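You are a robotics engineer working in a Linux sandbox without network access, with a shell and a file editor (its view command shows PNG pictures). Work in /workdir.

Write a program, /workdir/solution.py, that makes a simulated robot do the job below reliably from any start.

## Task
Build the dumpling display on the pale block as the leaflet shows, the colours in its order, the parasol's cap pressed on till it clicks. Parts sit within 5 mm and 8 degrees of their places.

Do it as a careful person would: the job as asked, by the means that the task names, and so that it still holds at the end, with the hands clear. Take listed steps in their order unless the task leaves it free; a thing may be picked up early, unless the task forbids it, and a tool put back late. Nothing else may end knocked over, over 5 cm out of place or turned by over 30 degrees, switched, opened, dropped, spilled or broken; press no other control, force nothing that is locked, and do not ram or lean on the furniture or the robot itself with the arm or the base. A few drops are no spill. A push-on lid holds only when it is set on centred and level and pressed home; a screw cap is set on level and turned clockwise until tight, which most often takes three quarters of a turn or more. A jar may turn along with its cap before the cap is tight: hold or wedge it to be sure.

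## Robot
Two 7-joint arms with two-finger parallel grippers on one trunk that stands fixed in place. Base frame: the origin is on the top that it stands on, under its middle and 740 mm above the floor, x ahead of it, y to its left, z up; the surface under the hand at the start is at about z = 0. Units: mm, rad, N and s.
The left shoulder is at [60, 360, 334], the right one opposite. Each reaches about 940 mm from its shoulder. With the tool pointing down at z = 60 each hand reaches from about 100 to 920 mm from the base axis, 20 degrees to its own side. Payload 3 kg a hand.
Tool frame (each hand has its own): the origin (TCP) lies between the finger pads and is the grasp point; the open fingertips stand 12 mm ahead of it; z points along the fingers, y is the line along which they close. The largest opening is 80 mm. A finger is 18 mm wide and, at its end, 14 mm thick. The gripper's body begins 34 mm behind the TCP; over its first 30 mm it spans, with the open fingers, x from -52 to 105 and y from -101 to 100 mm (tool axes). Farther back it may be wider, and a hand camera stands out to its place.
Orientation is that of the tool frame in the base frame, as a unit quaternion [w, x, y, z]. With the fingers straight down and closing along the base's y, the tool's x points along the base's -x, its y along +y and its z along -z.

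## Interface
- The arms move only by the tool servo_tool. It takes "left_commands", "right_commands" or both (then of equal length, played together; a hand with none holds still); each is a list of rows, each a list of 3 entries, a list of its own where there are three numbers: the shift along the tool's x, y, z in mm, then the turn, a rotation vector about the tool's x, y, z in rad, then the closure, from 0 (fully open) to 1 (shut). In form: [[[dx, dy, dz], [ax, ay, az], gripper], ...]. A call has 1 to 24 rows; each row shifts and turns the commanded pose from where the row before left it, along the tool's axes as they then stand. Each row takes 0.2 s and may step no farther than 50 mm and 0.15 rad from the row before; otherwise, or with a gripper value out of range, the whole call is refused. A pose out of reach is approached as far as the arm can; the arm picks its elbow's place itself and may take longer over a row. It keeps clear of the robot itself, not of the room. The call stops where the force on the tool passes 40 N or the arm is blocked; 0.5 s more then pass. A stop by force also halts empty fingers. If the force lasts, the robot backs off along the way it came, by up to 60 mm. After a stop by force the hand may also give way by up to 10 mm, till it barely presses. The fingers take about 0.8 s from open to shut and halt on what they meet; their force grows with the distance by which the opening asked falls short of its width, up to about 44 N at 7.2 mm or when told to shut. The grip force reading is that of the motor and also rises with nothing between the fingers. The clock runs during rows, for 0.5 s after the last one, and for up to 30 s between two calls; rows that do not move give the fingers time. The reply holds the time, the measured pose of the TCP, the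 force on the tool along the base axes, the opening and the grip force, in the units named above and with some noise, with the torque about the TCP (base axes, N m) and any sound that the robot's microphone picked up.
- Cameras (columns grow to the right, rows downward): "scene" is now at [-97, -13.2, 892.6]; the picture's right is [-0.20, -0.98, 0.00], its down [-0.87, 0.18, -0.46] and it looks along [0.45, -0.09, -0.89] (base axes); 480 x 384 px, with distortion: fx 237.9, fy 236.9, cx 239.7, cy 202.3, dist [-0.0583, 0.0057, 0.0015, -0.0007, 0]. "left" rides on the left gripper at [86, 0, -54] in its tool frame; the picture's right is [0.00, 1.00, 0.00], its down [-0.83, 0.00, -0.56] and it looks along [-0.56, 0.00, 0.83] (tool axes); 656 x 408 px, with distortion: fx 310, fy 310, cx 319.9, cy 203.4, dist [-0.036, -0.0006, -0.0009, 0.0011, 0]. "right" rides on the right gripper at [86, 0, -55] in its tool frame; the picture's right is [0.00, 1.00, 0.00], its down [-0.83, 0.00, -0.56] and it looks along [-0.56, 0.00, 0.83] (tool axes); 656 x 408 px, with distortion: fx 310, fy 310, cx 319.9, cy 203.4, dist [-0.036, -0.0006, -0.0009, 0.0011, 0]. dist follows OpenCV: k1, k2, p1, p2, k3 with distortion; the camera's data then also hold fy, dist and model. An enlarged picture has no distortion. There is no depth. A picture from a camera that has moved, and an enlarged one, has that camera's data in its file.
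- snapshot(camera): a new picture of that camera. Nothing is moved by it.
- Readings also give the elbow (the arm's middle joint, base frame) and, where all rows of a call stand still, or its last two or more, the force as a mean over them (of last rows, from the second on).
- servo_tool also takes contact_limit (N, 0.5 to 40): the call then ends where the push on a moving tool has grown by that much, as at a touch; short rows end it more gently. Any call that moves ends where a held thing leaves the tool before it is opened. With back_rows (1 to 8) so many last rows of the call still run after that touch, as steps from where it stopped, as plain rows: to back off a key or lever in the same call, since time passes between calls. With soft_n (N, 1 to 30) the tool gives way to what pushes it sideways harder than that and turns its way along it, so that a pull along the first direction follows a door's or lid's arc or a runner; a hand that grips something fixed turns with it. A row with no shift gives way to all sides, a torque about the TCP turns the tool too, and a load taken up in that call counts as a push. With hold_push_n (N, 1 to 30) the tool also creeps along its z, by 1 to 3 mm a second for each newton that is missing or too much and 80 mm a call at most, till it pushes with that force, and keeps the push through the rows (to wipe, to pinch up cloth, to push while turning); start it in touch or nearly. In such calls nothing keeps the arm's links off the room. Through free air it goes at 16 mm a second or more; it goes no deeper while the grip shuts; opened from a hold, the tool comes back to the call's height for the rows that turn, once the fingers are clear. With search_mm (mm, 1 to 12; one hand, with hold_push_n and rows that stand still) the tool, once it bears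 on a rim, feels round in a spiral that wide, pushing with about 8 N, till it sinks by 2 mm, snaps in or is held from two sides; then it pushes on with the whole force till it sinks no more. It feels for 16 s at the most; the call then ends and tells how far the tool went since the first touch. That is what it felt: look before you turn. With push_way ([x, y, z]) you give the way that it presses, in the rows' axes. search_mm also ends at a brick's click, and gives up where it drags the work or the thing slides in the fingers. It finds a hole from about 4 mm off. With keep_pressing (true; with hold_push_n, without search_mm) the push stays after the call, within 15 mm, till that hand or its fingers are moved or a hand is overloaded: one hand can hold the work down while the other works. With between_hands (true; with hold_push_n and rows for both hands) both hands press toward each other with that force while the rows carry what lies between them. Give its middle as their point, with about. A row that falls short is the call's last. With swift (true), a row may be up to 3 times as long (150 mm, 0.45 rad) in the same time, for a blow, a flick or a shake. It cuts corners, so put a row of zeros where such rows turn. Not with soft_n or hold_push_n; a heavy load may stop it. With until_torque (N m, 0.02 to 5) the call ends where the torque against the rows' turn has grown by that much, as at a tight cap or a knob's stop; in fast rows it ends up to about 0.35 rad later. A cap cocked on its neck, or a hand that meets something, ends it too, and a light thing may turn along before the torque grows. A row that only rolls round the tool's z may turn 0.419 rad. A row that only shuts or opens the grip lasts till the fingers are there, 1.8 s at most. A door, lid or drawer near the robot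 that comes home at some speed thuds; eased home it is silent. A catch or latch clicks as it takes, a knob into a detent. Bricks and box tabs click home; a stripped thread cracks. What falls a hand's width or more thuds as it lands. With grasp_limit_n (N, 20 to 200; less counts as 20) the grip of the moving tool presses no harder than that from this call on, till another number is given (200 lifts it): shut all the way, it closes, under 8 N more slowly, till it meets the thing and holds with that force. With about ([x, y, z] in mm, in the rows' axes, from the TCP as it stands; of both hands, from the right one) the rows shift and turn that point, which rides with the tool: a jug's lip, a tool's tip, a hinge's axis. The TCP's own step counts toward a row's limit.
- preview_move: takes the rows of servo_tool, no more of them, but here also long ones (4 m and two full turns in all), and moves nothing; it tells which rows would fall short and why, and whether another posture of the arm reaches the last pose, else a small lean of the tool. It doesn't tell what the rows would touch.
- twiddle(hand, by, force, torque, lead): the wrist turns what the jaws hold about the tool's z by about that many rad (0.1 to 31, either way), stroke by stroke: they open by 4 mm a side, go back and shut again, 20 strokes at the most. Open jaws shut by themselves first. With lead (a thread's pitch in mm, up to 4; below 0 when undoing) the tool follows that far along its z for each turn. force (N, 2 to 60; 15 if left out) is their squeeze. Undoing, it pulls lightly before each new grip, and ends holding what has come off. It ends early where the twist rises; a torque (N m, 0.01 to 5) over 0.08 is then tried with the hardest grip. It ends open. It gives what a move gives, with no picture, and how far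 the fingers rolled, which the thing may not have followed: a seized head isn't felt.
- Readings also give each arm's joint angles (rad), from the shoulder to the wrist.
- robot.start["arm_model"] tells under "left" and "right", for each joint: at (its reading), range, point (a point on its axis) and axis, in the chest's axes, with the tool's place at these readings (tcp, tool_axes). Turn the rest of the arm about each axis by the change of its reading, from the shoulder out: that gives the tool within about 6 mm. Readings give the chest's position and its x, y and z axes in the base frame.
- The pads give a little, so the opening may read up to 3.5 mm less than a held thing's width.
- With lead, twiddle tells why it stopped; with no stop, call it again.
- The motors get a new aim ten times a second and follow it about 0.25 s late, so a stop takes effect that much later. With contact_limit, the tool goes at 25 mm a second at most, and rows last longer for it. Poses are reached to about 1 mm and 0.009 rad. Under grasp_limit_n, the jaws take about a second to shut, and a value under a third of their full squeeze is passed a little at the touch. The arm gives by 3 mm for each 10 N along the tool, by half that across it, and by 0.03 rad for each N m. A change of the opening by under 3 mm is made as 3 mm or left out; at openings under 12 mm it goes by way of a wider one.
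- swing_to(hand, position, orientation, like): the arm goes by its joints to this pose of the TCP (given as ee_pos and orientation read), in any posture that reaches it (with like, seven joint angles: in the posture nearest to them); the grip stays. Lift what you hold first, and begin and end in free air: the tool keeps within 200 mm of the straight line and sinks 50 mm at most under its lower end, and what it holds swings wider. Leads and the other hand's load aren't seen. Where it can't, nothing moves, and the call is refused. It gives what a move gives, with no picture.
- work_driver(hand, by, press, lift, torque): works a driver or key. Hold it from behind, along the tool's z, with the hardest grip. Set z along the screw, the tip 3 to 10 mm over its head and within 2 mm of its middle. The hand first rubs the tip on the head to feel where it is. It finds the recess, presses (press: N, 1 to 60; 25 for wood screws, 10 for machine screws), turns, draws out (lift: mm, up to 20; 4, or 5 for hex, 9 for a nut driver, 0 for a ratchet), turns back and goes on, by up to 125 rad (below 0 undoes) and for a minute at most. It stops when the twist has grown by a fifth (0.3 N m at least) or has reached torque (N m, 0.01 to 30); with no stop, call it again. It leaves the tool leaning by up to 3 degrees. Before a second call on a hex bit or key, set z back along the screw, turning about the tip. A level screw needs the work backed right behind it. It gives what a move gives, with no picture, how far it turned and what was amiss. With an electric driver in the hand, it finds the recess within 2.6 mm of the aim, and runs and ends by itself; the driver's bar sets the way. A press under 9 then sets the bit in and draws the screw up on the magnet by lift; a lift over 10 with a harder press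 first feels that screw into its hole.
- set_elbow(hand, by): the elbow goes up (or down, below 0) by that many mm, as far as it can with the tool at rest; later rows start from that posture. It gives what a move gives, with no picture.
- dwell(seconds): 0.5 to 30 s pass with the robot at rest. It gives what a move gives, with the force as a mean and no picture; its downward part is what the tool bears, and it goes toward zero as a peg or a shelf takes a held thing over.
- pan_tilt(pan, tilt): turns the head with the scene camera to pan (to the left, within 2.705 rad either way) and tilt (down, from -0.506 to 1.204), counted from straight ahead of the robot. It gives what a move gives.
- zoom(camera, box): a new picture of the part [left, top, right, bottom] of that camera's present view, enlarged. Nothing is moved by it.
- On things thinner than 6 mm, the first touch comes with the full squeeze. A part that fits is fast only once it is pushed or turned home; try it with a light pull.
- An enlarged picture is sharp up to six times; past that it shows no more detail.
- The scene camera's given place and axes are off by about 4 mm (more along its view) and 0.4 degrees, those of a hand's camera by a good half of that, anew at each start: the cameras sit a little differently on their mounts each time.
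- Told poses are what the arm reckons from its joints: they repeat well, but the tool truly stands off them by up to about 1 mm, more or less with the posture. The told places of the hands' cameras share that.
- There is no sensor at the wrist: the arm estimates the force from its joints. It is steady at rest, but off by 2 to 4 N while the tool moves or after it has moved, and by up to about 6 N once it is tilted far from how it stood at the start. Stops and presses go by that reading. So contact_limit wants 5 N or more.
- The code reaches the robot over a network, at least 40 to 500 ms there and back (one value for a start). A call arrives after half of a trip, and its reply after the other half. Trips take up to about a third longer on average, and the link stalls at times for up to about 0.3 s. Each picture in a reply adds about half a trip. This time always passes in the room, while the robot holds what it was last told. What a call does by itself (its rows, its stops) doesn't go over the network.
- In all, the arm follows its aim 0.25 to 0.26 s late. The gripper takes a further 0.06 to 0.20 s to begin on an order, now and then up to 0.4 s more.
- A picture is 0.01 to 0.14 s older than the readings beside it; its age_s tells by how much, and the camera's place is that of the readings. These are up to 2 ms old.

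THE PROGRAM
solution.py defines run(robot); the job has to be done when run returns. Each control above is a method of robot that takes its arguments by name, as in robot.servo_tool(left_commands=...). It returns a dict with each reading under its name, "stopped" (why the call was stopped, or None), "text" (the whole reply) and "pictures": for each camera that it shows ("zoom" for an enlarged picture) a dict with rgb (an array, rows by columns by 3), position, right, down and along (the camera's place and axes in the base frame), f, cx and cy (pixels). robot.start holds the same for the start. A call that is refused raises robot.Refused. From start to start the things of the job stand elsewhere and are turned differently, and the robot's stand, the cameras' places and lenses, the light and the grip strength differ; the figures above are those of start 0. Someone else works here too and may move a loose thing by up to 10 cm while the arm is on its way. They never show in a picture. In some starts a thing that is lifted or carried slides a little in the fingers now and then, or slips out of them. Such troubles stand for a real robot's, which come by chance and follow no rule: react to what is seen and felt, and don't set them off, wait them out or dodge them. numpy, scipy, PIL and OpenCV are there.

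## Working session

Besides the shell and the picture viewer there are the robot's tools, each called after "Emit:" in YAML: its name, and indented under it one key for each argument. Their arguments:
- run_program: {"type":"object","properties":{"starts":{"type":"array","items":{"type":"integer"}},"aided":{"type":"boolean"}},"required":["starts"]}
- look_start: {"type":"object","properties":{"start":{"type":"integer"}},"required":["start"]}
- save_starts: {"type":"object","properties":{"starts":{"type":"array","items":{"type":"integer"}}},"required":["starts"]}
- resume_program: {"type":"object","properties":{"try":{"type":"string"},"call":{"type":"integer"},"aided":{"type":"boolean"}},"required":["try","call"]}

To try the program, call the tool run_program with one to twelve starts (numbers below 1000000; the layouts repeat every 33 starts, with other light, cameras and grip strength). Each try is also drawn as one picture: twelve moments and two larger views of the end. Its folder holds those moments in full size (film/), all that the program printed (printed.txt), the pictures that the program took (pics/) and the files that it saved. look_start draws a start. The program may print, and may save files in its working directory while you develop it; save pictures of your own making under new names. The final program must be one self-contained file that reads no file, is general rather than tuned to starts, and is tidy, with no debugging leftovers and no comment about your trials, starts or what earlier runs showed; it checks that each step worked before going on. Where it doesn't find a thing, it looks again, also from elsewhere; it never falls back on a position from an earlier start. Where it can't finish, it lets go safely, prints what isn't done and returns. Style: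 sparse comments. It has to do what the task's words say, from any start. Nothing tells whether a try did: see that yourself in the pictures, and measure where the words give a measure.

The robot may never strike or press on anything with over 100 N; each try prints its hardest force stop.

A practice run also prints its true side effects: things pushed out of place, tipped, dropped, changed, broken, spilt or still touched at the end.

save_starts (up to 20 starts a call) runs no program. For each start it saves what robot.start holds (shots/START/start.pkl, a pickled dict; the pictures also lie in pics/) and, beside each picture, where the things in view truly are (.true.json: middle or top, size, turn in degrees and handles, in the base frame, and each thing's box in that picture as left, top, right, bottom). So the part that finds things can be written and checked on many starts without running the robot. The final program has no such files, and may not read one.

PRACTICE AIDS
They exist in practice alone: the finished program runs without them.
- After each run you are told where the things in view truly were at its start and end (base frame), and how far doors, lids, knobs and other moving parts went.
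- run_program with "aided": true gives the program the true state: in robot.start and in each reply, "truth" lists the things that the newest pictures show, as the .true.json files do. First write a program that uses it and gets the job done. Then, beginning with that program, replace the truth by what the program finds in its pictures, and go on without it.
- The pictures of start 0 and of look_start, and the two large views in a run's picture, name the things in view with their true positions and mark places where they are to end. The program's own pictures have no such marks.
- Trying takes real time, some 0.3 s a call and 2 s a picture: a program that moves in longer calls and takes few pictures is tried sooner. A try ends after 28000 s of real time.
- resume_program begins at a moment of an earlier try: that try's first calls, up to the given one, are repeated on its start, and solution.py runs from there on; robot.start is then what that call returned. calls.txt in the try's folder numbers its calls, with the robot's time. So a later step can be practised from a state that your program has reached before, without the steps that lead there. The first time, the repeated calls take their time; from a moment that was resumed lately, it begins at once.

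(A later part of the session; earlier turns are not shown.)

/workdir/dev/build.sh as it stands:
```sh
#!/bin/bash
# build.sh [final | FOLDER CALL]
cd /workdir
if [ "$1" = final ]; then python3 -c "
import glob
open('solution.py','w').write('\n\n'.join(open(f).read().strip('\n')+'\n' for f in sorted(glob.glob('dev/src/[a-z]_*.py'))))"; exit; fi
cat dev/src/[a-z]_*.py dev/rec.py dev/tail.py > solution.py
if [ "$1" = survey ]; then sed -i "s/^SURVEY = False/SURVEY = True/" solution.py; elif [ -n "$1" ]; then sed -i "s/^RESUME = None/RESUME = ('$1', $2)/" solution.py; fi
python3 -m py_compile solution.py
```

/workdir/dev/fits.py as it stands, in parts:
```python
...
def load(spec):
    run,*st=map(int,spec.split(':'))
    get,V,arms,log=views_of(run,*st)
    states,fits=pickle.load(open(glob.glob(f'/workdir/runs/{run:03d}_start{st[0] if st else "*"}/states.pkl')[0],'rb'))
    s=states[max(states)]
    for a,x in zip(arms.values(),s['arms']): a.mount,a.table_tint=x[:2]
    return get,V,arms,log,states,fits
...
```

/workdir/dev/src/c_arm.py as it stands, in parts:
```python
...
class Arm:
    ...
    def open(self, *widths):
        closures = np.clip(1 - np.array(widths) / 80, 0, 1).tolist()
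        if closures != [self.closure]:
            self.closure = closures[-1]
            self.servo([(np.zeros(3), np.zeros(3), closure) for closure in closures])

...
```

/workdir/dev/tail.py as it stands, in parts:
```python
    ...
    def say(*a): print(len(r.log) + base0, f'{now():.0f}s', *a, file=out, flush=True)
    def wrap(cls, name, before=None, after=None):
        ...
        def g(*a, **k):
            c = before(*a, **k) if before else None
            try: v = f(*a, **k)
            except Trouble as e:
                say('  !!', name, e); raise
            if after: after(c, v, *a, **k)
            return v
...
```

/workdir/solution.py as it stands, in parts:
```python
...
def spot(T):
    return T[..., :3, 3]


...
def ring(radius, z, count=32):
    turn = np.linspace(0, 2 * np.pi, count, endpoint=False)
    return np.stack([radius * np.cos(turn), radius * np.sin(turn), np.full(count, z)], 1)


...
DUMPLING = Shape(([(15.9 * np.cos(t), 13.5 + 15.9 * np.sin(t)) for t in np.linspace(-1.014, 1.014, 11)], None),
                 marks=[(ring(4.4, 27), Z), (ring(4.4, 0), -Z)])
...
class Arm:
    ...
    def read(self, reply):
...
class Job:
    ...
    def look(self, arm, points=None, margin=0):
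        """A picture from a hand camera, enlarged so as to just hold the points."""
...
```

```bash
cd /workdir; cat dev/rec.py dev/tail.py dev/st.py dev/sum.sh dev/tr.sh dev/drops.sh dev/ev.py dev/fits.py
```

```text
# ---- dev only
import pickle, time
class Rec:
    def __init__(s, robot):
        s.robot = robot; s.start = robot.start; s.Refused = robot.Refused; s.log = []; s.t0 = time.time()
    def __getattr__(s, name):
        def call(**kw):
            t = time.time()
            try:
                r = getattr(s.robot, name)(**kw)
            except s.robot.Refused as e:
                s.log.append((name, kw, str(e), time.time() - t)); raise
            c = dict(r); c['pictures'] = {k: dict(v, rgb=cv2.imencode('.png', v['rgb'])[1]) for k, v in r.get('pictures', {}).items()}
            s.log.append((name, kw, c, time.time() - t))
            return r
        return call
    def save(s):
        pickle.dump((s.start, s.log), open('log.pkl', 'wb'))
        print('calls', len(s.log), 'real', round(time.time() - s.t0), 'in calls', round(sum(l[3] for l in s.log)))

RESUME = None
SURVEY = False
STOP = 99
import os
DROPS, SEED = {}, 0
np.set_printoptions(precision=1, suppress=True, linewidth=200)
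def six(T): return np.r_[spot(T), np.degrees(rotvec_of(T))]
_run = run
def run(robot):
    r = Rec(robot); out = open('trace.txt', 'w'); states = {}; fits = []
    base0 = 0
    if RESUME:
        folder, base0 = RESUME
        s0 = pickle.load(open(f'/workdir/runs/{folder}/log.pkl', 'rb'))[0]
        r.start = dict(s0, **{k: v for k, v in robot.start.items() if k != 'pictures'})
    def now():
        for l in r.log[::-1]:
            if isinstance(l[2], dict) and 't' in l[2]: return l[2]['t']
        return 0
    def say(*a): print(len(r.log) + base0, f'{now():.0f}s', *a, file=out, flush=True)
    def wrap(cls, name, before=None, after=None):
        f = getattr(cls, name)
        def g(*a, **k):
            c = before(*a, **k) if before else None
            try: v = f(*a, **k)
            except Trouble as e:
                say('  !!', name, e); raise
            if after: after(c, v, *a, **k)
            return v
        setattr(cls, name, g)
    def fit_after(c, v, j, view, thing, *a, **k):
        fits.append((len(r.log) + base0, thing.name, c, v[0], v[1]))
        if not quiet: say('   fit', thing.name, f'{v[1]:.2f}', 'd', spot(v[0]) - spot(c), np.degrees(rotvec_of(v[0] @ inv(c))))
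    quiet = []
    wrap(Job, 'fit', lambda j, v, t, *a, **k: t.pose, fit_after)
    wrap(Job, 'find_loose', lambda *a: quiet.append(1), lambda c, v, j, vs, ps: (quiet.clear(), [say('  found', p.name, None if p.seat is None else (spot(p.pose), p.pose[:3, 2])) for p in ps]))
    wrap(Job, 'find_fixtures', None, lambda c, v, j, vs: say(' fixtures', *[f'{t.name} {None if t.seat is None else six(t.pose)[[0, 1, 5]]}' for t in j.fixtures], j.walls))
    def held_after(c, v, j, a):
        fits.append((len(r.log) + base0, a.held.name, a.pose @ c, a.pose @ a.in_hand, -1))
        say('   held', 'd', spot(a.in_hand) - spot(c), np.degrees(rotvec_of(a.in_hand @ inv(c))))
    wrap(Job, 'refit_held', lambda j, a: a.in_hand, held_after)
    def save_state(j, *a):
        T = j.fixtures + j.parts
        states[len(r.log) + base0] = dict(things=[(None if t.base is None else T.index(t.base), t.seat, getattr(t, 'done', 0)) for t in T],
            arms=[(a.mount, a.table_tint, a.parked, a.closure) for a in j.arms], walls=j.walls, room=j.room)
    wrap(Job, 'install', lambda j, p: (save_state(j), say('INSTALL', j.parts.index(p), p.name)))
    wrap(Job, 'look_ahead', save_state)
    wrap(Job, 'grip', lambda j, a, p, g: say(' take', p.name, a.side, six(g.tool), 'at', spot(p.pose)), lambda c, v, j, a, p, g: say(' took w', a.width, 'inhand', six(a.in_hand)))
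    wrap(Job, 'give', lambda j, a, b, s: say(' give', a.held.name, b and b.name))
    wrap(Job, 'confirm', None, lambda c, v, j, a, p: say('   beside', round(v, 1), 'base', None if p.base is None else (inv(j.block.pose) @ p.base.pose)[:2, 2] * 57.3))
    wrap(Job, 'draw_out', None, lambda c, v, j, a, T: say('   drawn', r.log[-1][2][a.side + '_contact_force']))
    wrap(Job, 'survey', lambda j, n: say('SURVEY', len(n)))
    wrap(Job, 'get_bearings', None, lambda c, v, j: say('mounts', *[a.mount * [1, 1, 1, 57, 57, 57] for a in j.arms], 'block', six(j.block.pose)))
    wrap(Arm, 'settle', None, lambda c, v, a, g, p, w: say('   settled', apply(a.pose, p) - apply(g, p)))
    def slide_after(c, v, a, *g, **k):
        if 'contact_limit' in k or v: say('   slide', k.get('contact_limit'), 'STOP' if v else '', 'off', spot(a.pose) - spot(g[-1]), 'F', r.log[-1][2][a.side + '_contact_force'], 'w', a.width, r.log[-1][2].get('heard', ''))
    wrap(Arm, 'slide', None, slide_after)
    wrap(Arm, 'swing', None, lambda c, v, a, q, *g: v or say('   refused', a.side, np.round(q * 10), spot(a.tcp(q))))
    if RESUME:
        _install = Job.install; Job.install = lambda j, p: p.done or _install(j, p)
        def get_bearings(j):
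            s = pickle.load(open(f'/workdir/runs/{folder}/states.pkl', 'rb'))[0][base0]; T = j.fixtures + j.parts
            for t, (b, seat, done) in zip(T, s['things']): t.base, t.seat, t.done = None if b is None else T[b], seat, done
            for a, x in zip(j.arms, s['arms']): a.mount, a.table_tint, a.parked, a.closure = x
            j.walls, j.room = s['walls'], s['room']
        Job.get_bearings = get_bearings
    start = int(os.getcwd().split('start')[-1].split('_')[0])
    if start in DROPS:
        drops, skips = map(list, DROPS[start]); rng = np.random.default_rng(start + SEED); _give = Job.give; _inst = Job.install
        def give(j, arm, base, seat):
            p = arm.held
            if j.parts.index(p) in drops and base is p.home[0]:
                drops.remove(j.parts.index(p)); s = rng.uniform(.15, .8); d = (spot(p.place) - spot(arm.pose @ arm.in_hand)) * [1, 1, 0]
                top = j.giving(p, *p.home, inv(arm.in_hand))[0, -1, 2, 3]
                for extra in (0, 40, 80, 120):
                    try: j.go(arm, (pose(d * s + Z * ((top - arm.pose[2, 3]) * s + extra)) @ arm.pose)[None, None], arm.grasp.opening); break
                    except Trouble: pass
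                say('  !! DROP at', spot(arm.pose)); step = arm.pose[:3, :3].T @ (unit(d) * 12 + Z * 4)
                arm.servo([(step, np.zeros(3), 1 - (arm.grasp.width + 6) / 80)] * 3); arm.servo([(np.zeros(3), np.zeros(3), 1.)])
            _give(j, arm, base, seat)
        def inst(j, p):
            if j.parts.index(p) in skips or p.home[0] in j.parts and not p.home[0].done: return
            try: _inst(j, p)
            except Hopeless as e: say('  !! HOPELESS', e)
        Job.give, Job.install = give, inst
    _inst2 = Job.install
    def inst2(j, p):
        if j.parts.index(p) > STOP: raise Hopeless('stop')
        _inst2(j, p)
    Job.install = inst2
    if SURVEY:
        def halt(j):
            save_state(j); raise Hopeless('survey only')
        Job.look_ahead = halt
    try: _run(r)
    finally:
        for k, l in enumerate(r.log):
            if isinstance(l[2], dict) and 'heard' in l[2]: print('heard', k + 1 + base0, l[2]['heard'])
        r.save(); pickle.dump((states, fits), open('states.pkl', 'wb')); print('robot time', round(now()))
import sys; sys.path.insert(0,'/workdir')
from dev.fits import *
def job_at(spec,key,call=None):
    run,*st=map(int,spec.split(':'))
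    d=glob.glob(f'/workdir/runs/{run:03d}_start{st[0] if st else "*"}')[0]
    s0,log=pickle.load(open(d+'/log.pkl','rb'))[:2]; states,fits=pickle.load(open(d+'/states.pkl','rb'))
    j=Job(Rb(s0)); s=states[key]; T=j.fixtures+j.parts
    for t,(b,seat,done) in zip(T,s['things']): t.base,t.seat,t.done=None if b is None else T[b],seat,done
    for a,x in zip(j.arms,s['arms']): a.mount,a.table_tint,a.parked,a.closure=x
    j.walls,j.room=s['walls'],s['room']
    r=[l[2] for l in log[:call or key] if isinstance(l[2],dict) and 'left_ee_pos' in l[2]][-1]
    for a in j.arms: a.read(r)
    return j
#!/bin/bash
# sum.sh RUN [START...] : one line per run with the notable events
for d in /workdir/runs/$1_start${2:-*}; do echo; echo "== ${d##*_}"; sed 's/np.float64//g; s/np.int64//g; s/array//g; s/  */ /g; s/ dumpling//g; s/\[ /[/g' $d/trace.txt | awk '
/INSTALL/{printf " |%s:%s",$4,$1; n=$4; next}
/ take /{printf " %s",toupper(substr($5,1,1)); next}
/SURVEY/{printf " SURVEY"; next}
/beside/{if(n>=12&&n<=15||n>=18) printf " b%s",$4; next}
/held d/{s=$0; gsub(/[][]/," ",s); split(s,a," "); if(a[5]^2+a[6]^2+a[7]^2>9||a[8]^2+a[9]^2+a[10]^2>9) printf " SLID@%s(%s,%s,%s;%s,%s,%s)",$1,a[5],a[6],a[7],a[8],a[9],a[10]; next}
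/STOP/{s=$0; sub(/.*off/,"",s); gsub(/[][]/," ",s); split(s,a," "); if(a[3]>6&&n<19||$4=="None") printf " S%s",a[3]; next}
/refused/{printf " ref"; next}
/!!/{sub(/ [0-9]+s !!/,""); printf " [%s]",$0}'; done; echo
grep -v -e '  found [gbwyp][rhei]' /workdir/runs/$1*/trace.txt | sed 's/np.float64//g; s/np.int64//g; s/array//g; s/  */ /g; s/ dumpling//' | cut -c1-150
#!/bin/bash
# drops.sh 'python dict' SEED
cd /workdir; dev/build.sh $3 $4; python3 - "$1" "$2" <<'P'
import sys
s=open('solution.py').read().replace("DROPS, SEED = {}, 0",f"DROPS, SEED = {sys.argv[1]}, {sys.argv[2]}"); open('solution.py','w').write(s)
P
python3 -m py_compile solution.py
# python3 - RUN < dev/ev.py : first survey against the truth
import sys; sys.path.insert(0,'/workdir')
from dev.st import *
import os
for d in sorted(glob.glob(f'/workdir/runs/{int(sys.argv[1]):03d}_start*')):
    st=int(d.split('start')[1])
    if not os.path.exists(d+'/states.pkl'): print(st,'no states'); continue
    s0,log=pickle.load(open(d+'/log.pkl','rb'))[:2]; states,fits=pickle.load(open(d+'/states.pkl','rb'))
    if not states: print(st,'EMPTY'); continue
    j=job_at(f'{sys.argv[1]}:{st}',min(states))
    th=[t for n,k,r,_ in log[:min(states)] if isinstance(r,dict) for t in r.get('truth',[])]
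    for f in glob.glob(f'shots/{st%33}/pics/*.true.json'): th+=json.load(open(f))['things']
    def err(p,key):
        if p.seat is None: return 'MISSING'
        c=apply(p.pose,Z*p.shape.length/2); e=[np.array(t['centre'])-c for t in th if key in t['name']]
        if not e: return '?'
        e=min(e,key=norm); return round(float(norm(e[:2] if p in j.fixtures else e)),1)
    de=[err(p,p.name) for p in j.parts[4:16]]
    print(st,'calls',min(states),'dump',max(de) if all(isinstance(x,float) for x in de) else de,*[f'{p.name} {err(p,k)}' for p,k in ((j.canopy,'canopy'),(j.cap,'parasol cap'),(j.tray,'tray'),(j.rack,'holder'),(j.leaflet,'leaflet'),(j.parts[0],'stick'),(j.pole,'pole'))],'block',six(j.block.pose)[[0,1,5]].round(1),'walls',np.round(j.walls-np.array([j.block.pose[0,3],0])),'cap',None if j.cap.seat is None else (spot(j.cap.pose).round(),j.cap.pose[2,2].round(1)))
# python3 - RUN[:START] CALL[:k] ... : draws the fits made on these calls
import sys; sys.path.insert(0,'/workdir')
from dev.lib import *
def load(spec):
    run,*st=map(int,spec.split(':'))
    get,V,arms,log=views_of(run,*st)
    states,fits=pickle.load(open(glob.glob(f'/workdir/runs/{run:03d}_start{st[0] if st else "*"}/states.pkl')[0],'rb'))
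    s=states[max(states)]
    for a,x in zip(arms.values(),s['arms']): a.mount,a.table_tint=x[:2]
    return get,V,arms,log,states,fits
SH=dict(stick=STICK,sign=SIGN,pole=POLE,canopy=CANOPY,cap=CAP,**FIXTURES)
def tile(ims,w=3,out='/tmp/o.png'):
    ims=ims+[ims[0]*0]*(-len(ims)%w); cv2.imwrite(out,np.vstack([np.hstack(ims[i:i+w]) for i in range(0,len(ims),w)]))
if __name__=='__main__':
    get,V,arms,log,states,fits=load(sys.argv[1]); ims=[]; b0=min(states) if min(states)>100 else 0
    for c in map(int,sys.argv[2:]):
        v=get(c-b0); F=[f for f in fits if f[0]==c]
        if len(F)>4:
            print(c,[(round(f[4],2),f[3][:3,2].round(1).tolist()) for f in F]); F=[max(F,key=lambda f:f[4])]
        im=show(v,[(SH.get(n,DUMPLING),T) for _,n,T0,T,s in F],k=1)
        im=cv2.resize(im,(656,408)); cv2.putText(im,f'{c} '+' '.join(f'{n[:6]} {s:.2f}' for _,n,_,_,s in F),(5,20),0,.6,(255,255,0),2); ims.append(im)
    tile(ims,2 if len(ims)<=4 else 3)
```

```bash
cd /workdir; dev/build.sh && echo ok; ls runs | tail -12; head -c 5000 runs/045_start50/printed.txt
```

```text
ok
041_start53
042_start53
043_start53
044_start53
045_start34
045_start36
045_start37
045_start39
045_start41
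045_start47
045_start50
045_start88
heard 499 snap
calls 504 real 1573 in calls 1392
robot time 838
```

```bash
cd /workdir; dev/tr.sh 045_start50 | awk '/INSTALL 0/{p=1} /INSTALL 4/{p=0} p' | head -120; dev/sum.sh 045
```

```text
65 119s INSTALL 0 stick
65 119s take stick right [ 0. 0. 128. 110.4 -110.4 29.6] at [ 257.2 -203.4 10. ]
69 124s fit rack 0.77 d [ 1.7 1.1 -0. ] [ 0. 0. -0.2]
69 124s fit stick 0.82 d [-0.2 -0.2 -0. ] [-0.1 -1.3 -0.1]
70 128s slide 9 off [-0.3 -0.4 -0.6] F [-0.7, -0.4, -1.1] w 24.2 
71 129s took w 3.4 inhand [ -64.6 0. 109.9 -109.8 110.6 -29.7]
73 131s fit rack 0.63 d [-0.8 -0.5 0.1] [ 0. 0. -0.1]
74 133s drawn [0.4, -1.7, -3.3]
74 133s give stick block
76 136s held d [ 1.1 0.6 -0.5] [ 0.2 -0.1 -0.1]
78 138s fit block 0.90 d [0.3 0.6 0.3] [0. 0. 0.1]
82 143s settled [0.4 0.9 0.9]
83 146s slide 8 STOP off [0.9 0.3 3.7] F [-2.0, -1.7, -1.9] w 3.4 
86 150s fit block 0.86 d [ 0. -0.6 0.2] [ 0. 0. -0.]
86 150s fit stick 0.70 d [0.2 0.3 0. ] [-0.1 1.7 -0. ]
86 150s beside 2.4 base [0. 0.]
86 150s INSTALL 1 stick
87 154s take stick left [ 0. 0. 128. -149.7 100. 0. ] at [ 261. -247.1 10. ]
91 159s fit rack 0.72 d [-1.3 -1.1 -0. ] [ 0. 0. -0.2]
91 159s fit stick 0.76 d [-0.4 -0.2 0. ] [-0.3 -0.6 0.1]
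92 162s slide 9 off [-0. -0.5 0.2] F [-0.2, 0.5, 0.4] w 24.0 
93 164s took w 3.2 inhand [ -0.1 -0.1 128.1 -149.6 100. 0. ]
95 166s fit rack 0.73 d [ 0.6 0.6 -0.2] [0. 0. 0.1]
96 168s drawn [-0.1, 0.8, 0.4]
96 168s give stick block
98 170s held d [ 1.1 0.1 -0.3] [-0.1 0.1 0. ]
100 172s fit block 0.88 d [ 0.5 0. -0. ] [ 0. 0. -0.1]
104 177s settled [-0.1 -0.5 0. ]
105 180s slide 8 off [ 0.6 -0.6 2.6] F [-1.5, 0.7, 7.4] w 3.2 
108 184s fit block 0.83 d [-0. -0.3 0. ] [ 0. 0. -0.]
108 184s fit stick 0.70 d [-0.1 -0. -0. ] [-0.1 0.3 0.1]
108 184s beside 0.3 base [0. 0.]
108 184s INSTALL 2 stick
108 184s take stick left [ 0. 0. 128. -119.3 119.3 15.7] at [ 261.6 -293. 10. ]
111 190s fit rack 0.52 d [ 1.1 -0. -0.1] [0. 0. 0.2]
111 190s fit stick 0.76 d [-0.5 0.4 0. ] [-0. -0.7 0.2]
112 194s slide 9 off [-0.8 0.3 0.4] F [-0.6, 1.2, 0.8] w 24.3 
113 195s took w 3.4 inhand [ 33.8 0.3 124.1 119.2 -119.4 -15.4]
115 197s fit rack 0.53 d [ 0.3 0.5 -0.1] [ 0. 0. -0.]
116 199s drawn [-1.0, 1.4, -0.2]
116 199s give stick block
119 202s held d [-0.4 -0.5 0.4] [ 0.1 -0.3 0. ]
121 204s fit block 0.95 d [ 0. -0.1 -0.1] [0. 0. 0.]
123 207s settled [ 0. -0.1 -0.9]
124 210s slide 8 off [-0.1 -0.3 1.9] F [-0.5, 1.4, 3.2] w 3.4 
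127 214s fit block 0.80 d [ 0.6 -0.8 0.1] [ 0. 0. -0.]
127 214s fit stick 0.79 d [-0.8 0.2 0. ] [-0.2 -1. 0.1]
127 214s beside 2.2 base [0. 0.]
127 214s INSTALL 3 stick
127 214s take stick left [ 0. 0. 128. -119.3 119.3 15.7] at [ 264.7 -338.1 9.8]
130 220s fit rack 0.67 d [-0.3 0.4 -0. ] [ 0. 0. -0.1]
130 220s fit stick 0.85 d [-0.3 -0.1 0. ] [-0. -0.9 -0. ]
131 224s slide 9 off [-0.1 -0.5 0.7] F [-1.3, 1.5, 1.6] w 23.7 
132 225s took w 3.4 inhand [ 33.9 -0.7 124. 119. -119.5 -16.2]
134 227s fit rack 0.65 d [ 0.2 -0.1 -0. ] [0. 0. 0.]
135 228s drawn [-0.7, 1.9, -0.2]
135 228s give stick block
138 233s held d [-0.1 0.6 0.3] [-0.3 -0.3 0.2]
140 235s fit block 0.80 d [-0.3 0.3 -0.1] [0. 0. 0.]
144 240s settled [-0. 0.2 0.5]
145 242s slide 8 STOP off [-0.1 -0.2 21.8] F [-0.2, 2.7, 1.0] w 3.4 
148 244s held d [-0.3 -0.1 0.3] [ 0.1 -0. 0. ]
150 246s fit block 0.79 d [-0.2 -0.1 0.1] [ 0. 0. -0.]
154 251s settled [0.4 0.1 0.2]
155 253s slide 8 STOP off [ 0.1 -0. 21.5] F [-0.4, 1.6, 0.8] w 3.4 
158 255s held d [-0.3 0. 0.2] [ 0. -0.1 0.1]
160 257s fit block 0.79 d [-0. 0. -0.] [0. 0. 0.]
162 260s settled [0. 0.2 0.1]
163 262s slide 8 STOP off [ 0.5 0. 21.9] F [-0.4, 1.6, 1.5] w 3.4 
166 264s held d [-0.6 -0. 0.3] [ 0. -0.2 0. ]
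168 266s fit block 0.81 d [ 0.1 -0.1 0. ] [ 0. 0. -0.]
172 271s settled [ 0.2 -0.1 0.5]
173 273s slide 8 STOP off [-0.4 -1.1 21.3] F [-1.2, 0.6, 0.9] w 3.4 
176 275s held d [-0.1 0.1 -0. ] [-0. -0.1 0. ]
178 277s fit block 0.80 d [-0.3 0.2 -0.1] [0. 0. 0.]
182 282s settled [-0.6 -0.4 0.5]
183 285s slide 8 off [0.3 0.2 1.4] F [-0.5, 2.5, 2.9] w 3.4 
186 288s fit block 0.68 d [ 0.4 0.7 -0. ] [ 0. 0. -0.]
186 288s fit stick 0.76 d [-0.3 -0.3 -0. ] [-0.1 0.1 -0. ]
186 288s beside 0.2 base [0. 0.]

== start34
 SURVEY |0:45 R |1:65 R |2:84 R S22.2 |3:113 R S21.8 |4:140 L |5:157 L |6:174 L |7:190 L |8:206 L |9:222 L |10:237 L |11:255 L |12:271 L b3.2 |13:289 L b0.6 |14:307 L b2.7 |15:325 L b2.6 |16:343 R |17:362 R |18:382 R b0.1 R b200.0 |19:423 R b0.8
== start36
 SURVEY |0:46 R |1:65 R S22.4 |2:95 R |3:115 R |4:136 L |5:153 L |6:169 R |7:187 L [207 confirm the brown is not seen in its place] SURVEY R [253 confirm the brown is not seen in its place] SURVEY R |8:294 L |9:311 R |10:328 L |11:344 L |12:360 L b0.8 |13:379 R b2.6 |14:398 SURVEY SURVEY SURVEY L [449 grip the pink is not where it was] SURVEY L [468 grip the pink is not where it was] SURVEY L [483 grip the pink is not where it was] SURVEY SURVEY
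== start37
 SURVEY |0:46 R |1:66 R |2:83 R |3:101 R |4:121 R |5:138 L |6:155 L |7:171 L |8:187 L |9:203 R |10:220 L |11:236 L |12:251 L b2.7 |13:269 R b1.3 |14:288 L b3.1 |15:306 L b3.2 |16:324 L |17:343 R |18:364 R b1.0 R b227.8 |19:402 R b1.5
== start39
 SURVEY |0:44 R |1:64 R |2:81 R |3:101 R |4:122 R |5:139 L |6:156 L |7:172 R |8:189 L |9:205 L |10:221 L |11:237 L |12:252 L b1.9 |13:272 R [276 grip the green is not where it was] SURVEY L b2.1 |14:306 L b0.3 |15:324 L b4.5 L b4.0 L b0.9 |16:361 L |17:381 R |18:401 R ref b0.9 |19:424 R b0.8
== start41
 SURVEY |0:53 R |1:71 R |2:89 R |3:109 R |4:129 L |5:146 L |6:162 L |7:181 L |8:197 L |9:214 R |10:232 L |11:248 L |12:264 L b1.2 |13:282 R b0.6 |14:301 L b3.9 L b3.7 L b3.6 L b3.6 |15:346 L b0.2 |16:364 R S14.4 |17:395 R |18:415 R b1.2 |19:435 R b1.1
== start47
 SURVEY R |0:63 R |1:84 R |2:100 R |3:118 R |4:139 R |5:156 L |6:173 L |7:190 L |8:206 L |9:223 L |10:239 L |11:255 L |12:271 L b3.3 |13:288 L b2.9 |14:306 R b2.5 |15:325 L b1.0 |16:344 L |17:362 R |18:382 R SLID@394(-2.7,0.3,-2.2;0.5,-6.3,-0.4) b0.4 |19:405 R b0.2
== start50
 SURVEY R |0:65 R |1:86 L |2:108 L |3:127 L S21.8 S21.5 S21.9 S21.3 |4:186 L |5:203 R |6:221 L |7:237 L |8:253 L |9:269 L |10:285 L |11:301 L |12:316 L b3.9 L b3.8 L b2.5 |13:352 R b2.7 |14:372 L b3.2 |15:390 L b2.5 |16:409 R S14.6 |17:443 R |18:463 R b0.7 |19:483 R b1.0
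== start88
 SURVEY |0:46 R |1:64 R |2:83 R |3:102 R |4:122 L |5:139 R |6:157 L |7:173 R |8:190 L |9:206 L |10:222 L |11:238 L |12:257 L b0.8 |13:274 L b3.2 |14:292 L b1.0 |15:311 L b2.2 |16:330 R |17:352 R |18:371 R b0.8 |19:390 L b0.7
```

```bash
cd /workdir; python3 - 45:50 138 140 176 178 < dev/fits.py
```

```text
(no output)
```

View /tmp/o.png

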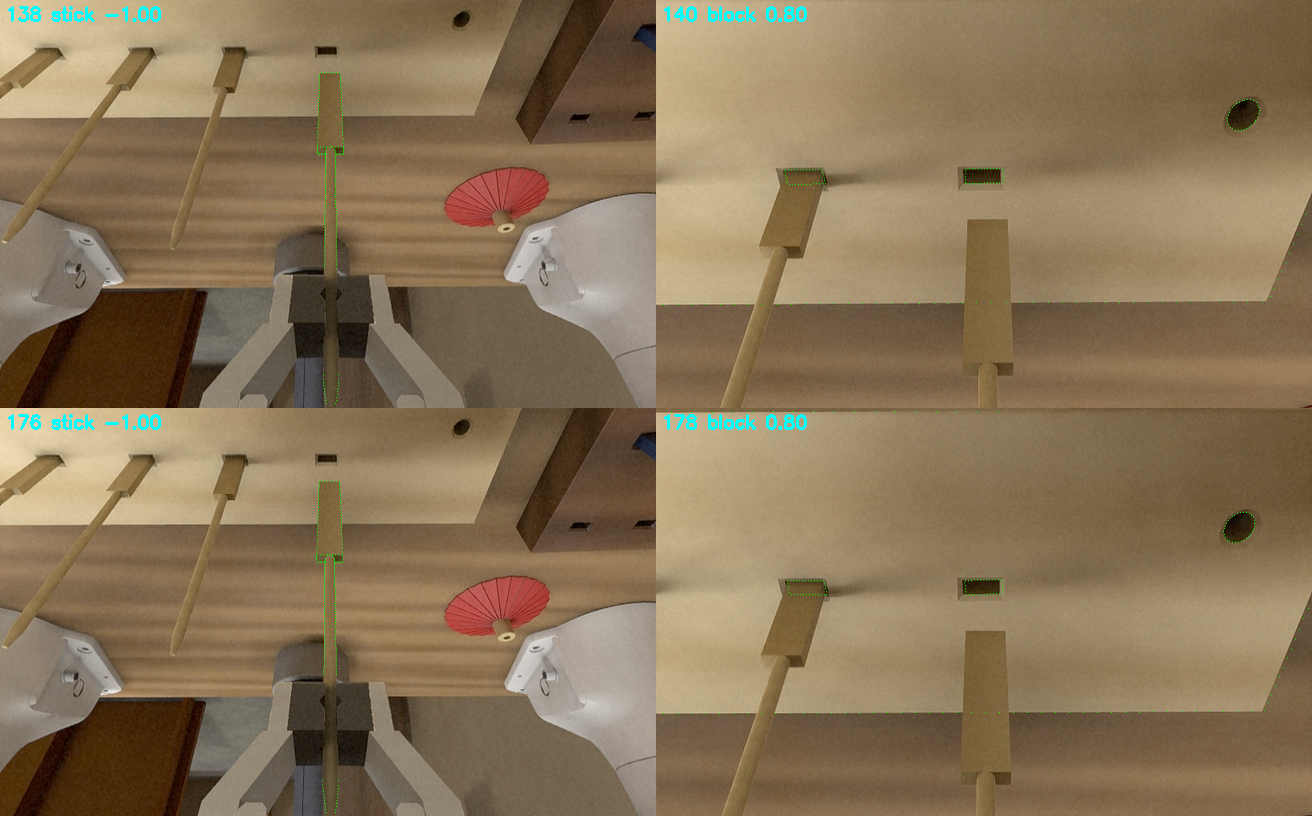

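```bash
cd /workdir; python3 - <<'P'
import pickle
s,log=pickle.load(open('runs/045_start50/log.pkl','rb'))[:2]
for k in range(136,150):
    n,kw,r,t=log[k]
    print(k+1,n,list(r['pictures']) if isinstance(r,dict) else r, round(t,1))
print(log[144][2]['text'])
P
```

```text
137 swing_to [] 5.8
138 zoom ['zoom'] 1.8
139 dwell [] 2.3
140 zoom ['zoom'] 1.9
141 servo_tool [] 2.3
142 servo_tool [] 2.0
143 servo_tool [] 1.7
144 servo_tool [] 1.7
145 servo_tool [] 3.0
146 servo_tool [] 2.2
147 swing_to [] 1.4
148 zoom ['zoom'] 2.4
149 dwell [] 1.9
150 zoom ['zoom'] 1.5
t: 241.8
left_ee_pos: [309.9, -23.3, 158.1]
left_orientation: [0.0, 0.992, -0.001, -0.13]
left_contact_force: [-0.2, 2.7, 1.0]
left_wrist_torque: [-0.27, 0.21, 0.26]
left_gripper_width: 3.4
left_grip_force: 30.3
left_joint angles: [0.871, 0.101, 0.066, 2.423, 0.284, 0.796, -2.423]
left_elbow: [128.9, 270.1, 639.9]
right_ee_pos: [399.8, -340.1, 599.3]
right_orientation: [-0.208, -0.002, 0.978, 0.0]
right_contact_force: [0.3, -0.9, -3.0]
right_wrist_torque: [0.16, 0.27, 0.0]
right_gripper_width: 23.7
right_grip_force: 0.1
right_joint angles: [0.096, -0.295, -0.04, 1.646, 0.016, 2.208, 0.065]
right_elbow: [47.1, -365.0, 660.0]
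left joints allow a turn about the tool's z of: [1.222, -4.538]
chest position: [-0.1, 0.1, 333.9]
chest axes: [[1.0, 0.0, 0.0], [0.0, 1.0, 0.0], [0.0, 0.0, 1.0]]
head pan, tilt: [0.126, 1.11]
stopped in row 5 (left hand): the force on the tool changed by as much as was asked; the commanded pose now lies on the row's line, as far along as the tool got
```

```bash
cd /workdir; python3 - <<'P'
s=open('dev/tail.py').read()
s=s.replace("""    wrap(Arm, 'slide', None, slide_after)
""","""        if v and k.get('contact_limit') == 8 and a.held and a.held.shape is not DUMPLING and (spot(a.pose) - spot(g[-1]))[2] > 8:
            JOB[0].look(a, spot(a.pose @ a.in_hand) + ring(14, 0)); fits.append((len(r.log) + base0, a.held.name, a.pose @ a.in_hand, a.pose @ a.in_hand, -2)); say('   miss picture')
    JOB = []; wrap(Job, 'get_bearings', lambda j: JOB.append(j))
    wrap(Arm, 'slide', None, slide_after)
""")
open('dev/tail.py','w').write(s)
P
dev/build.sh; grep -n "JOB" solution.py
```

```text
1844:            JOB[0].look(a, spot(a.pose @ a.in_hand) + ring(14, 0)); fits.append((len(r.log) + base0, a.held.name, a.pose @ a.in_hand, a.pose @ a.in_hand, -2)); say('   miss picture')
1845:    JOB = []; wrap(Job, 'get_bearings', lambda j: JOB.append(j))
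```

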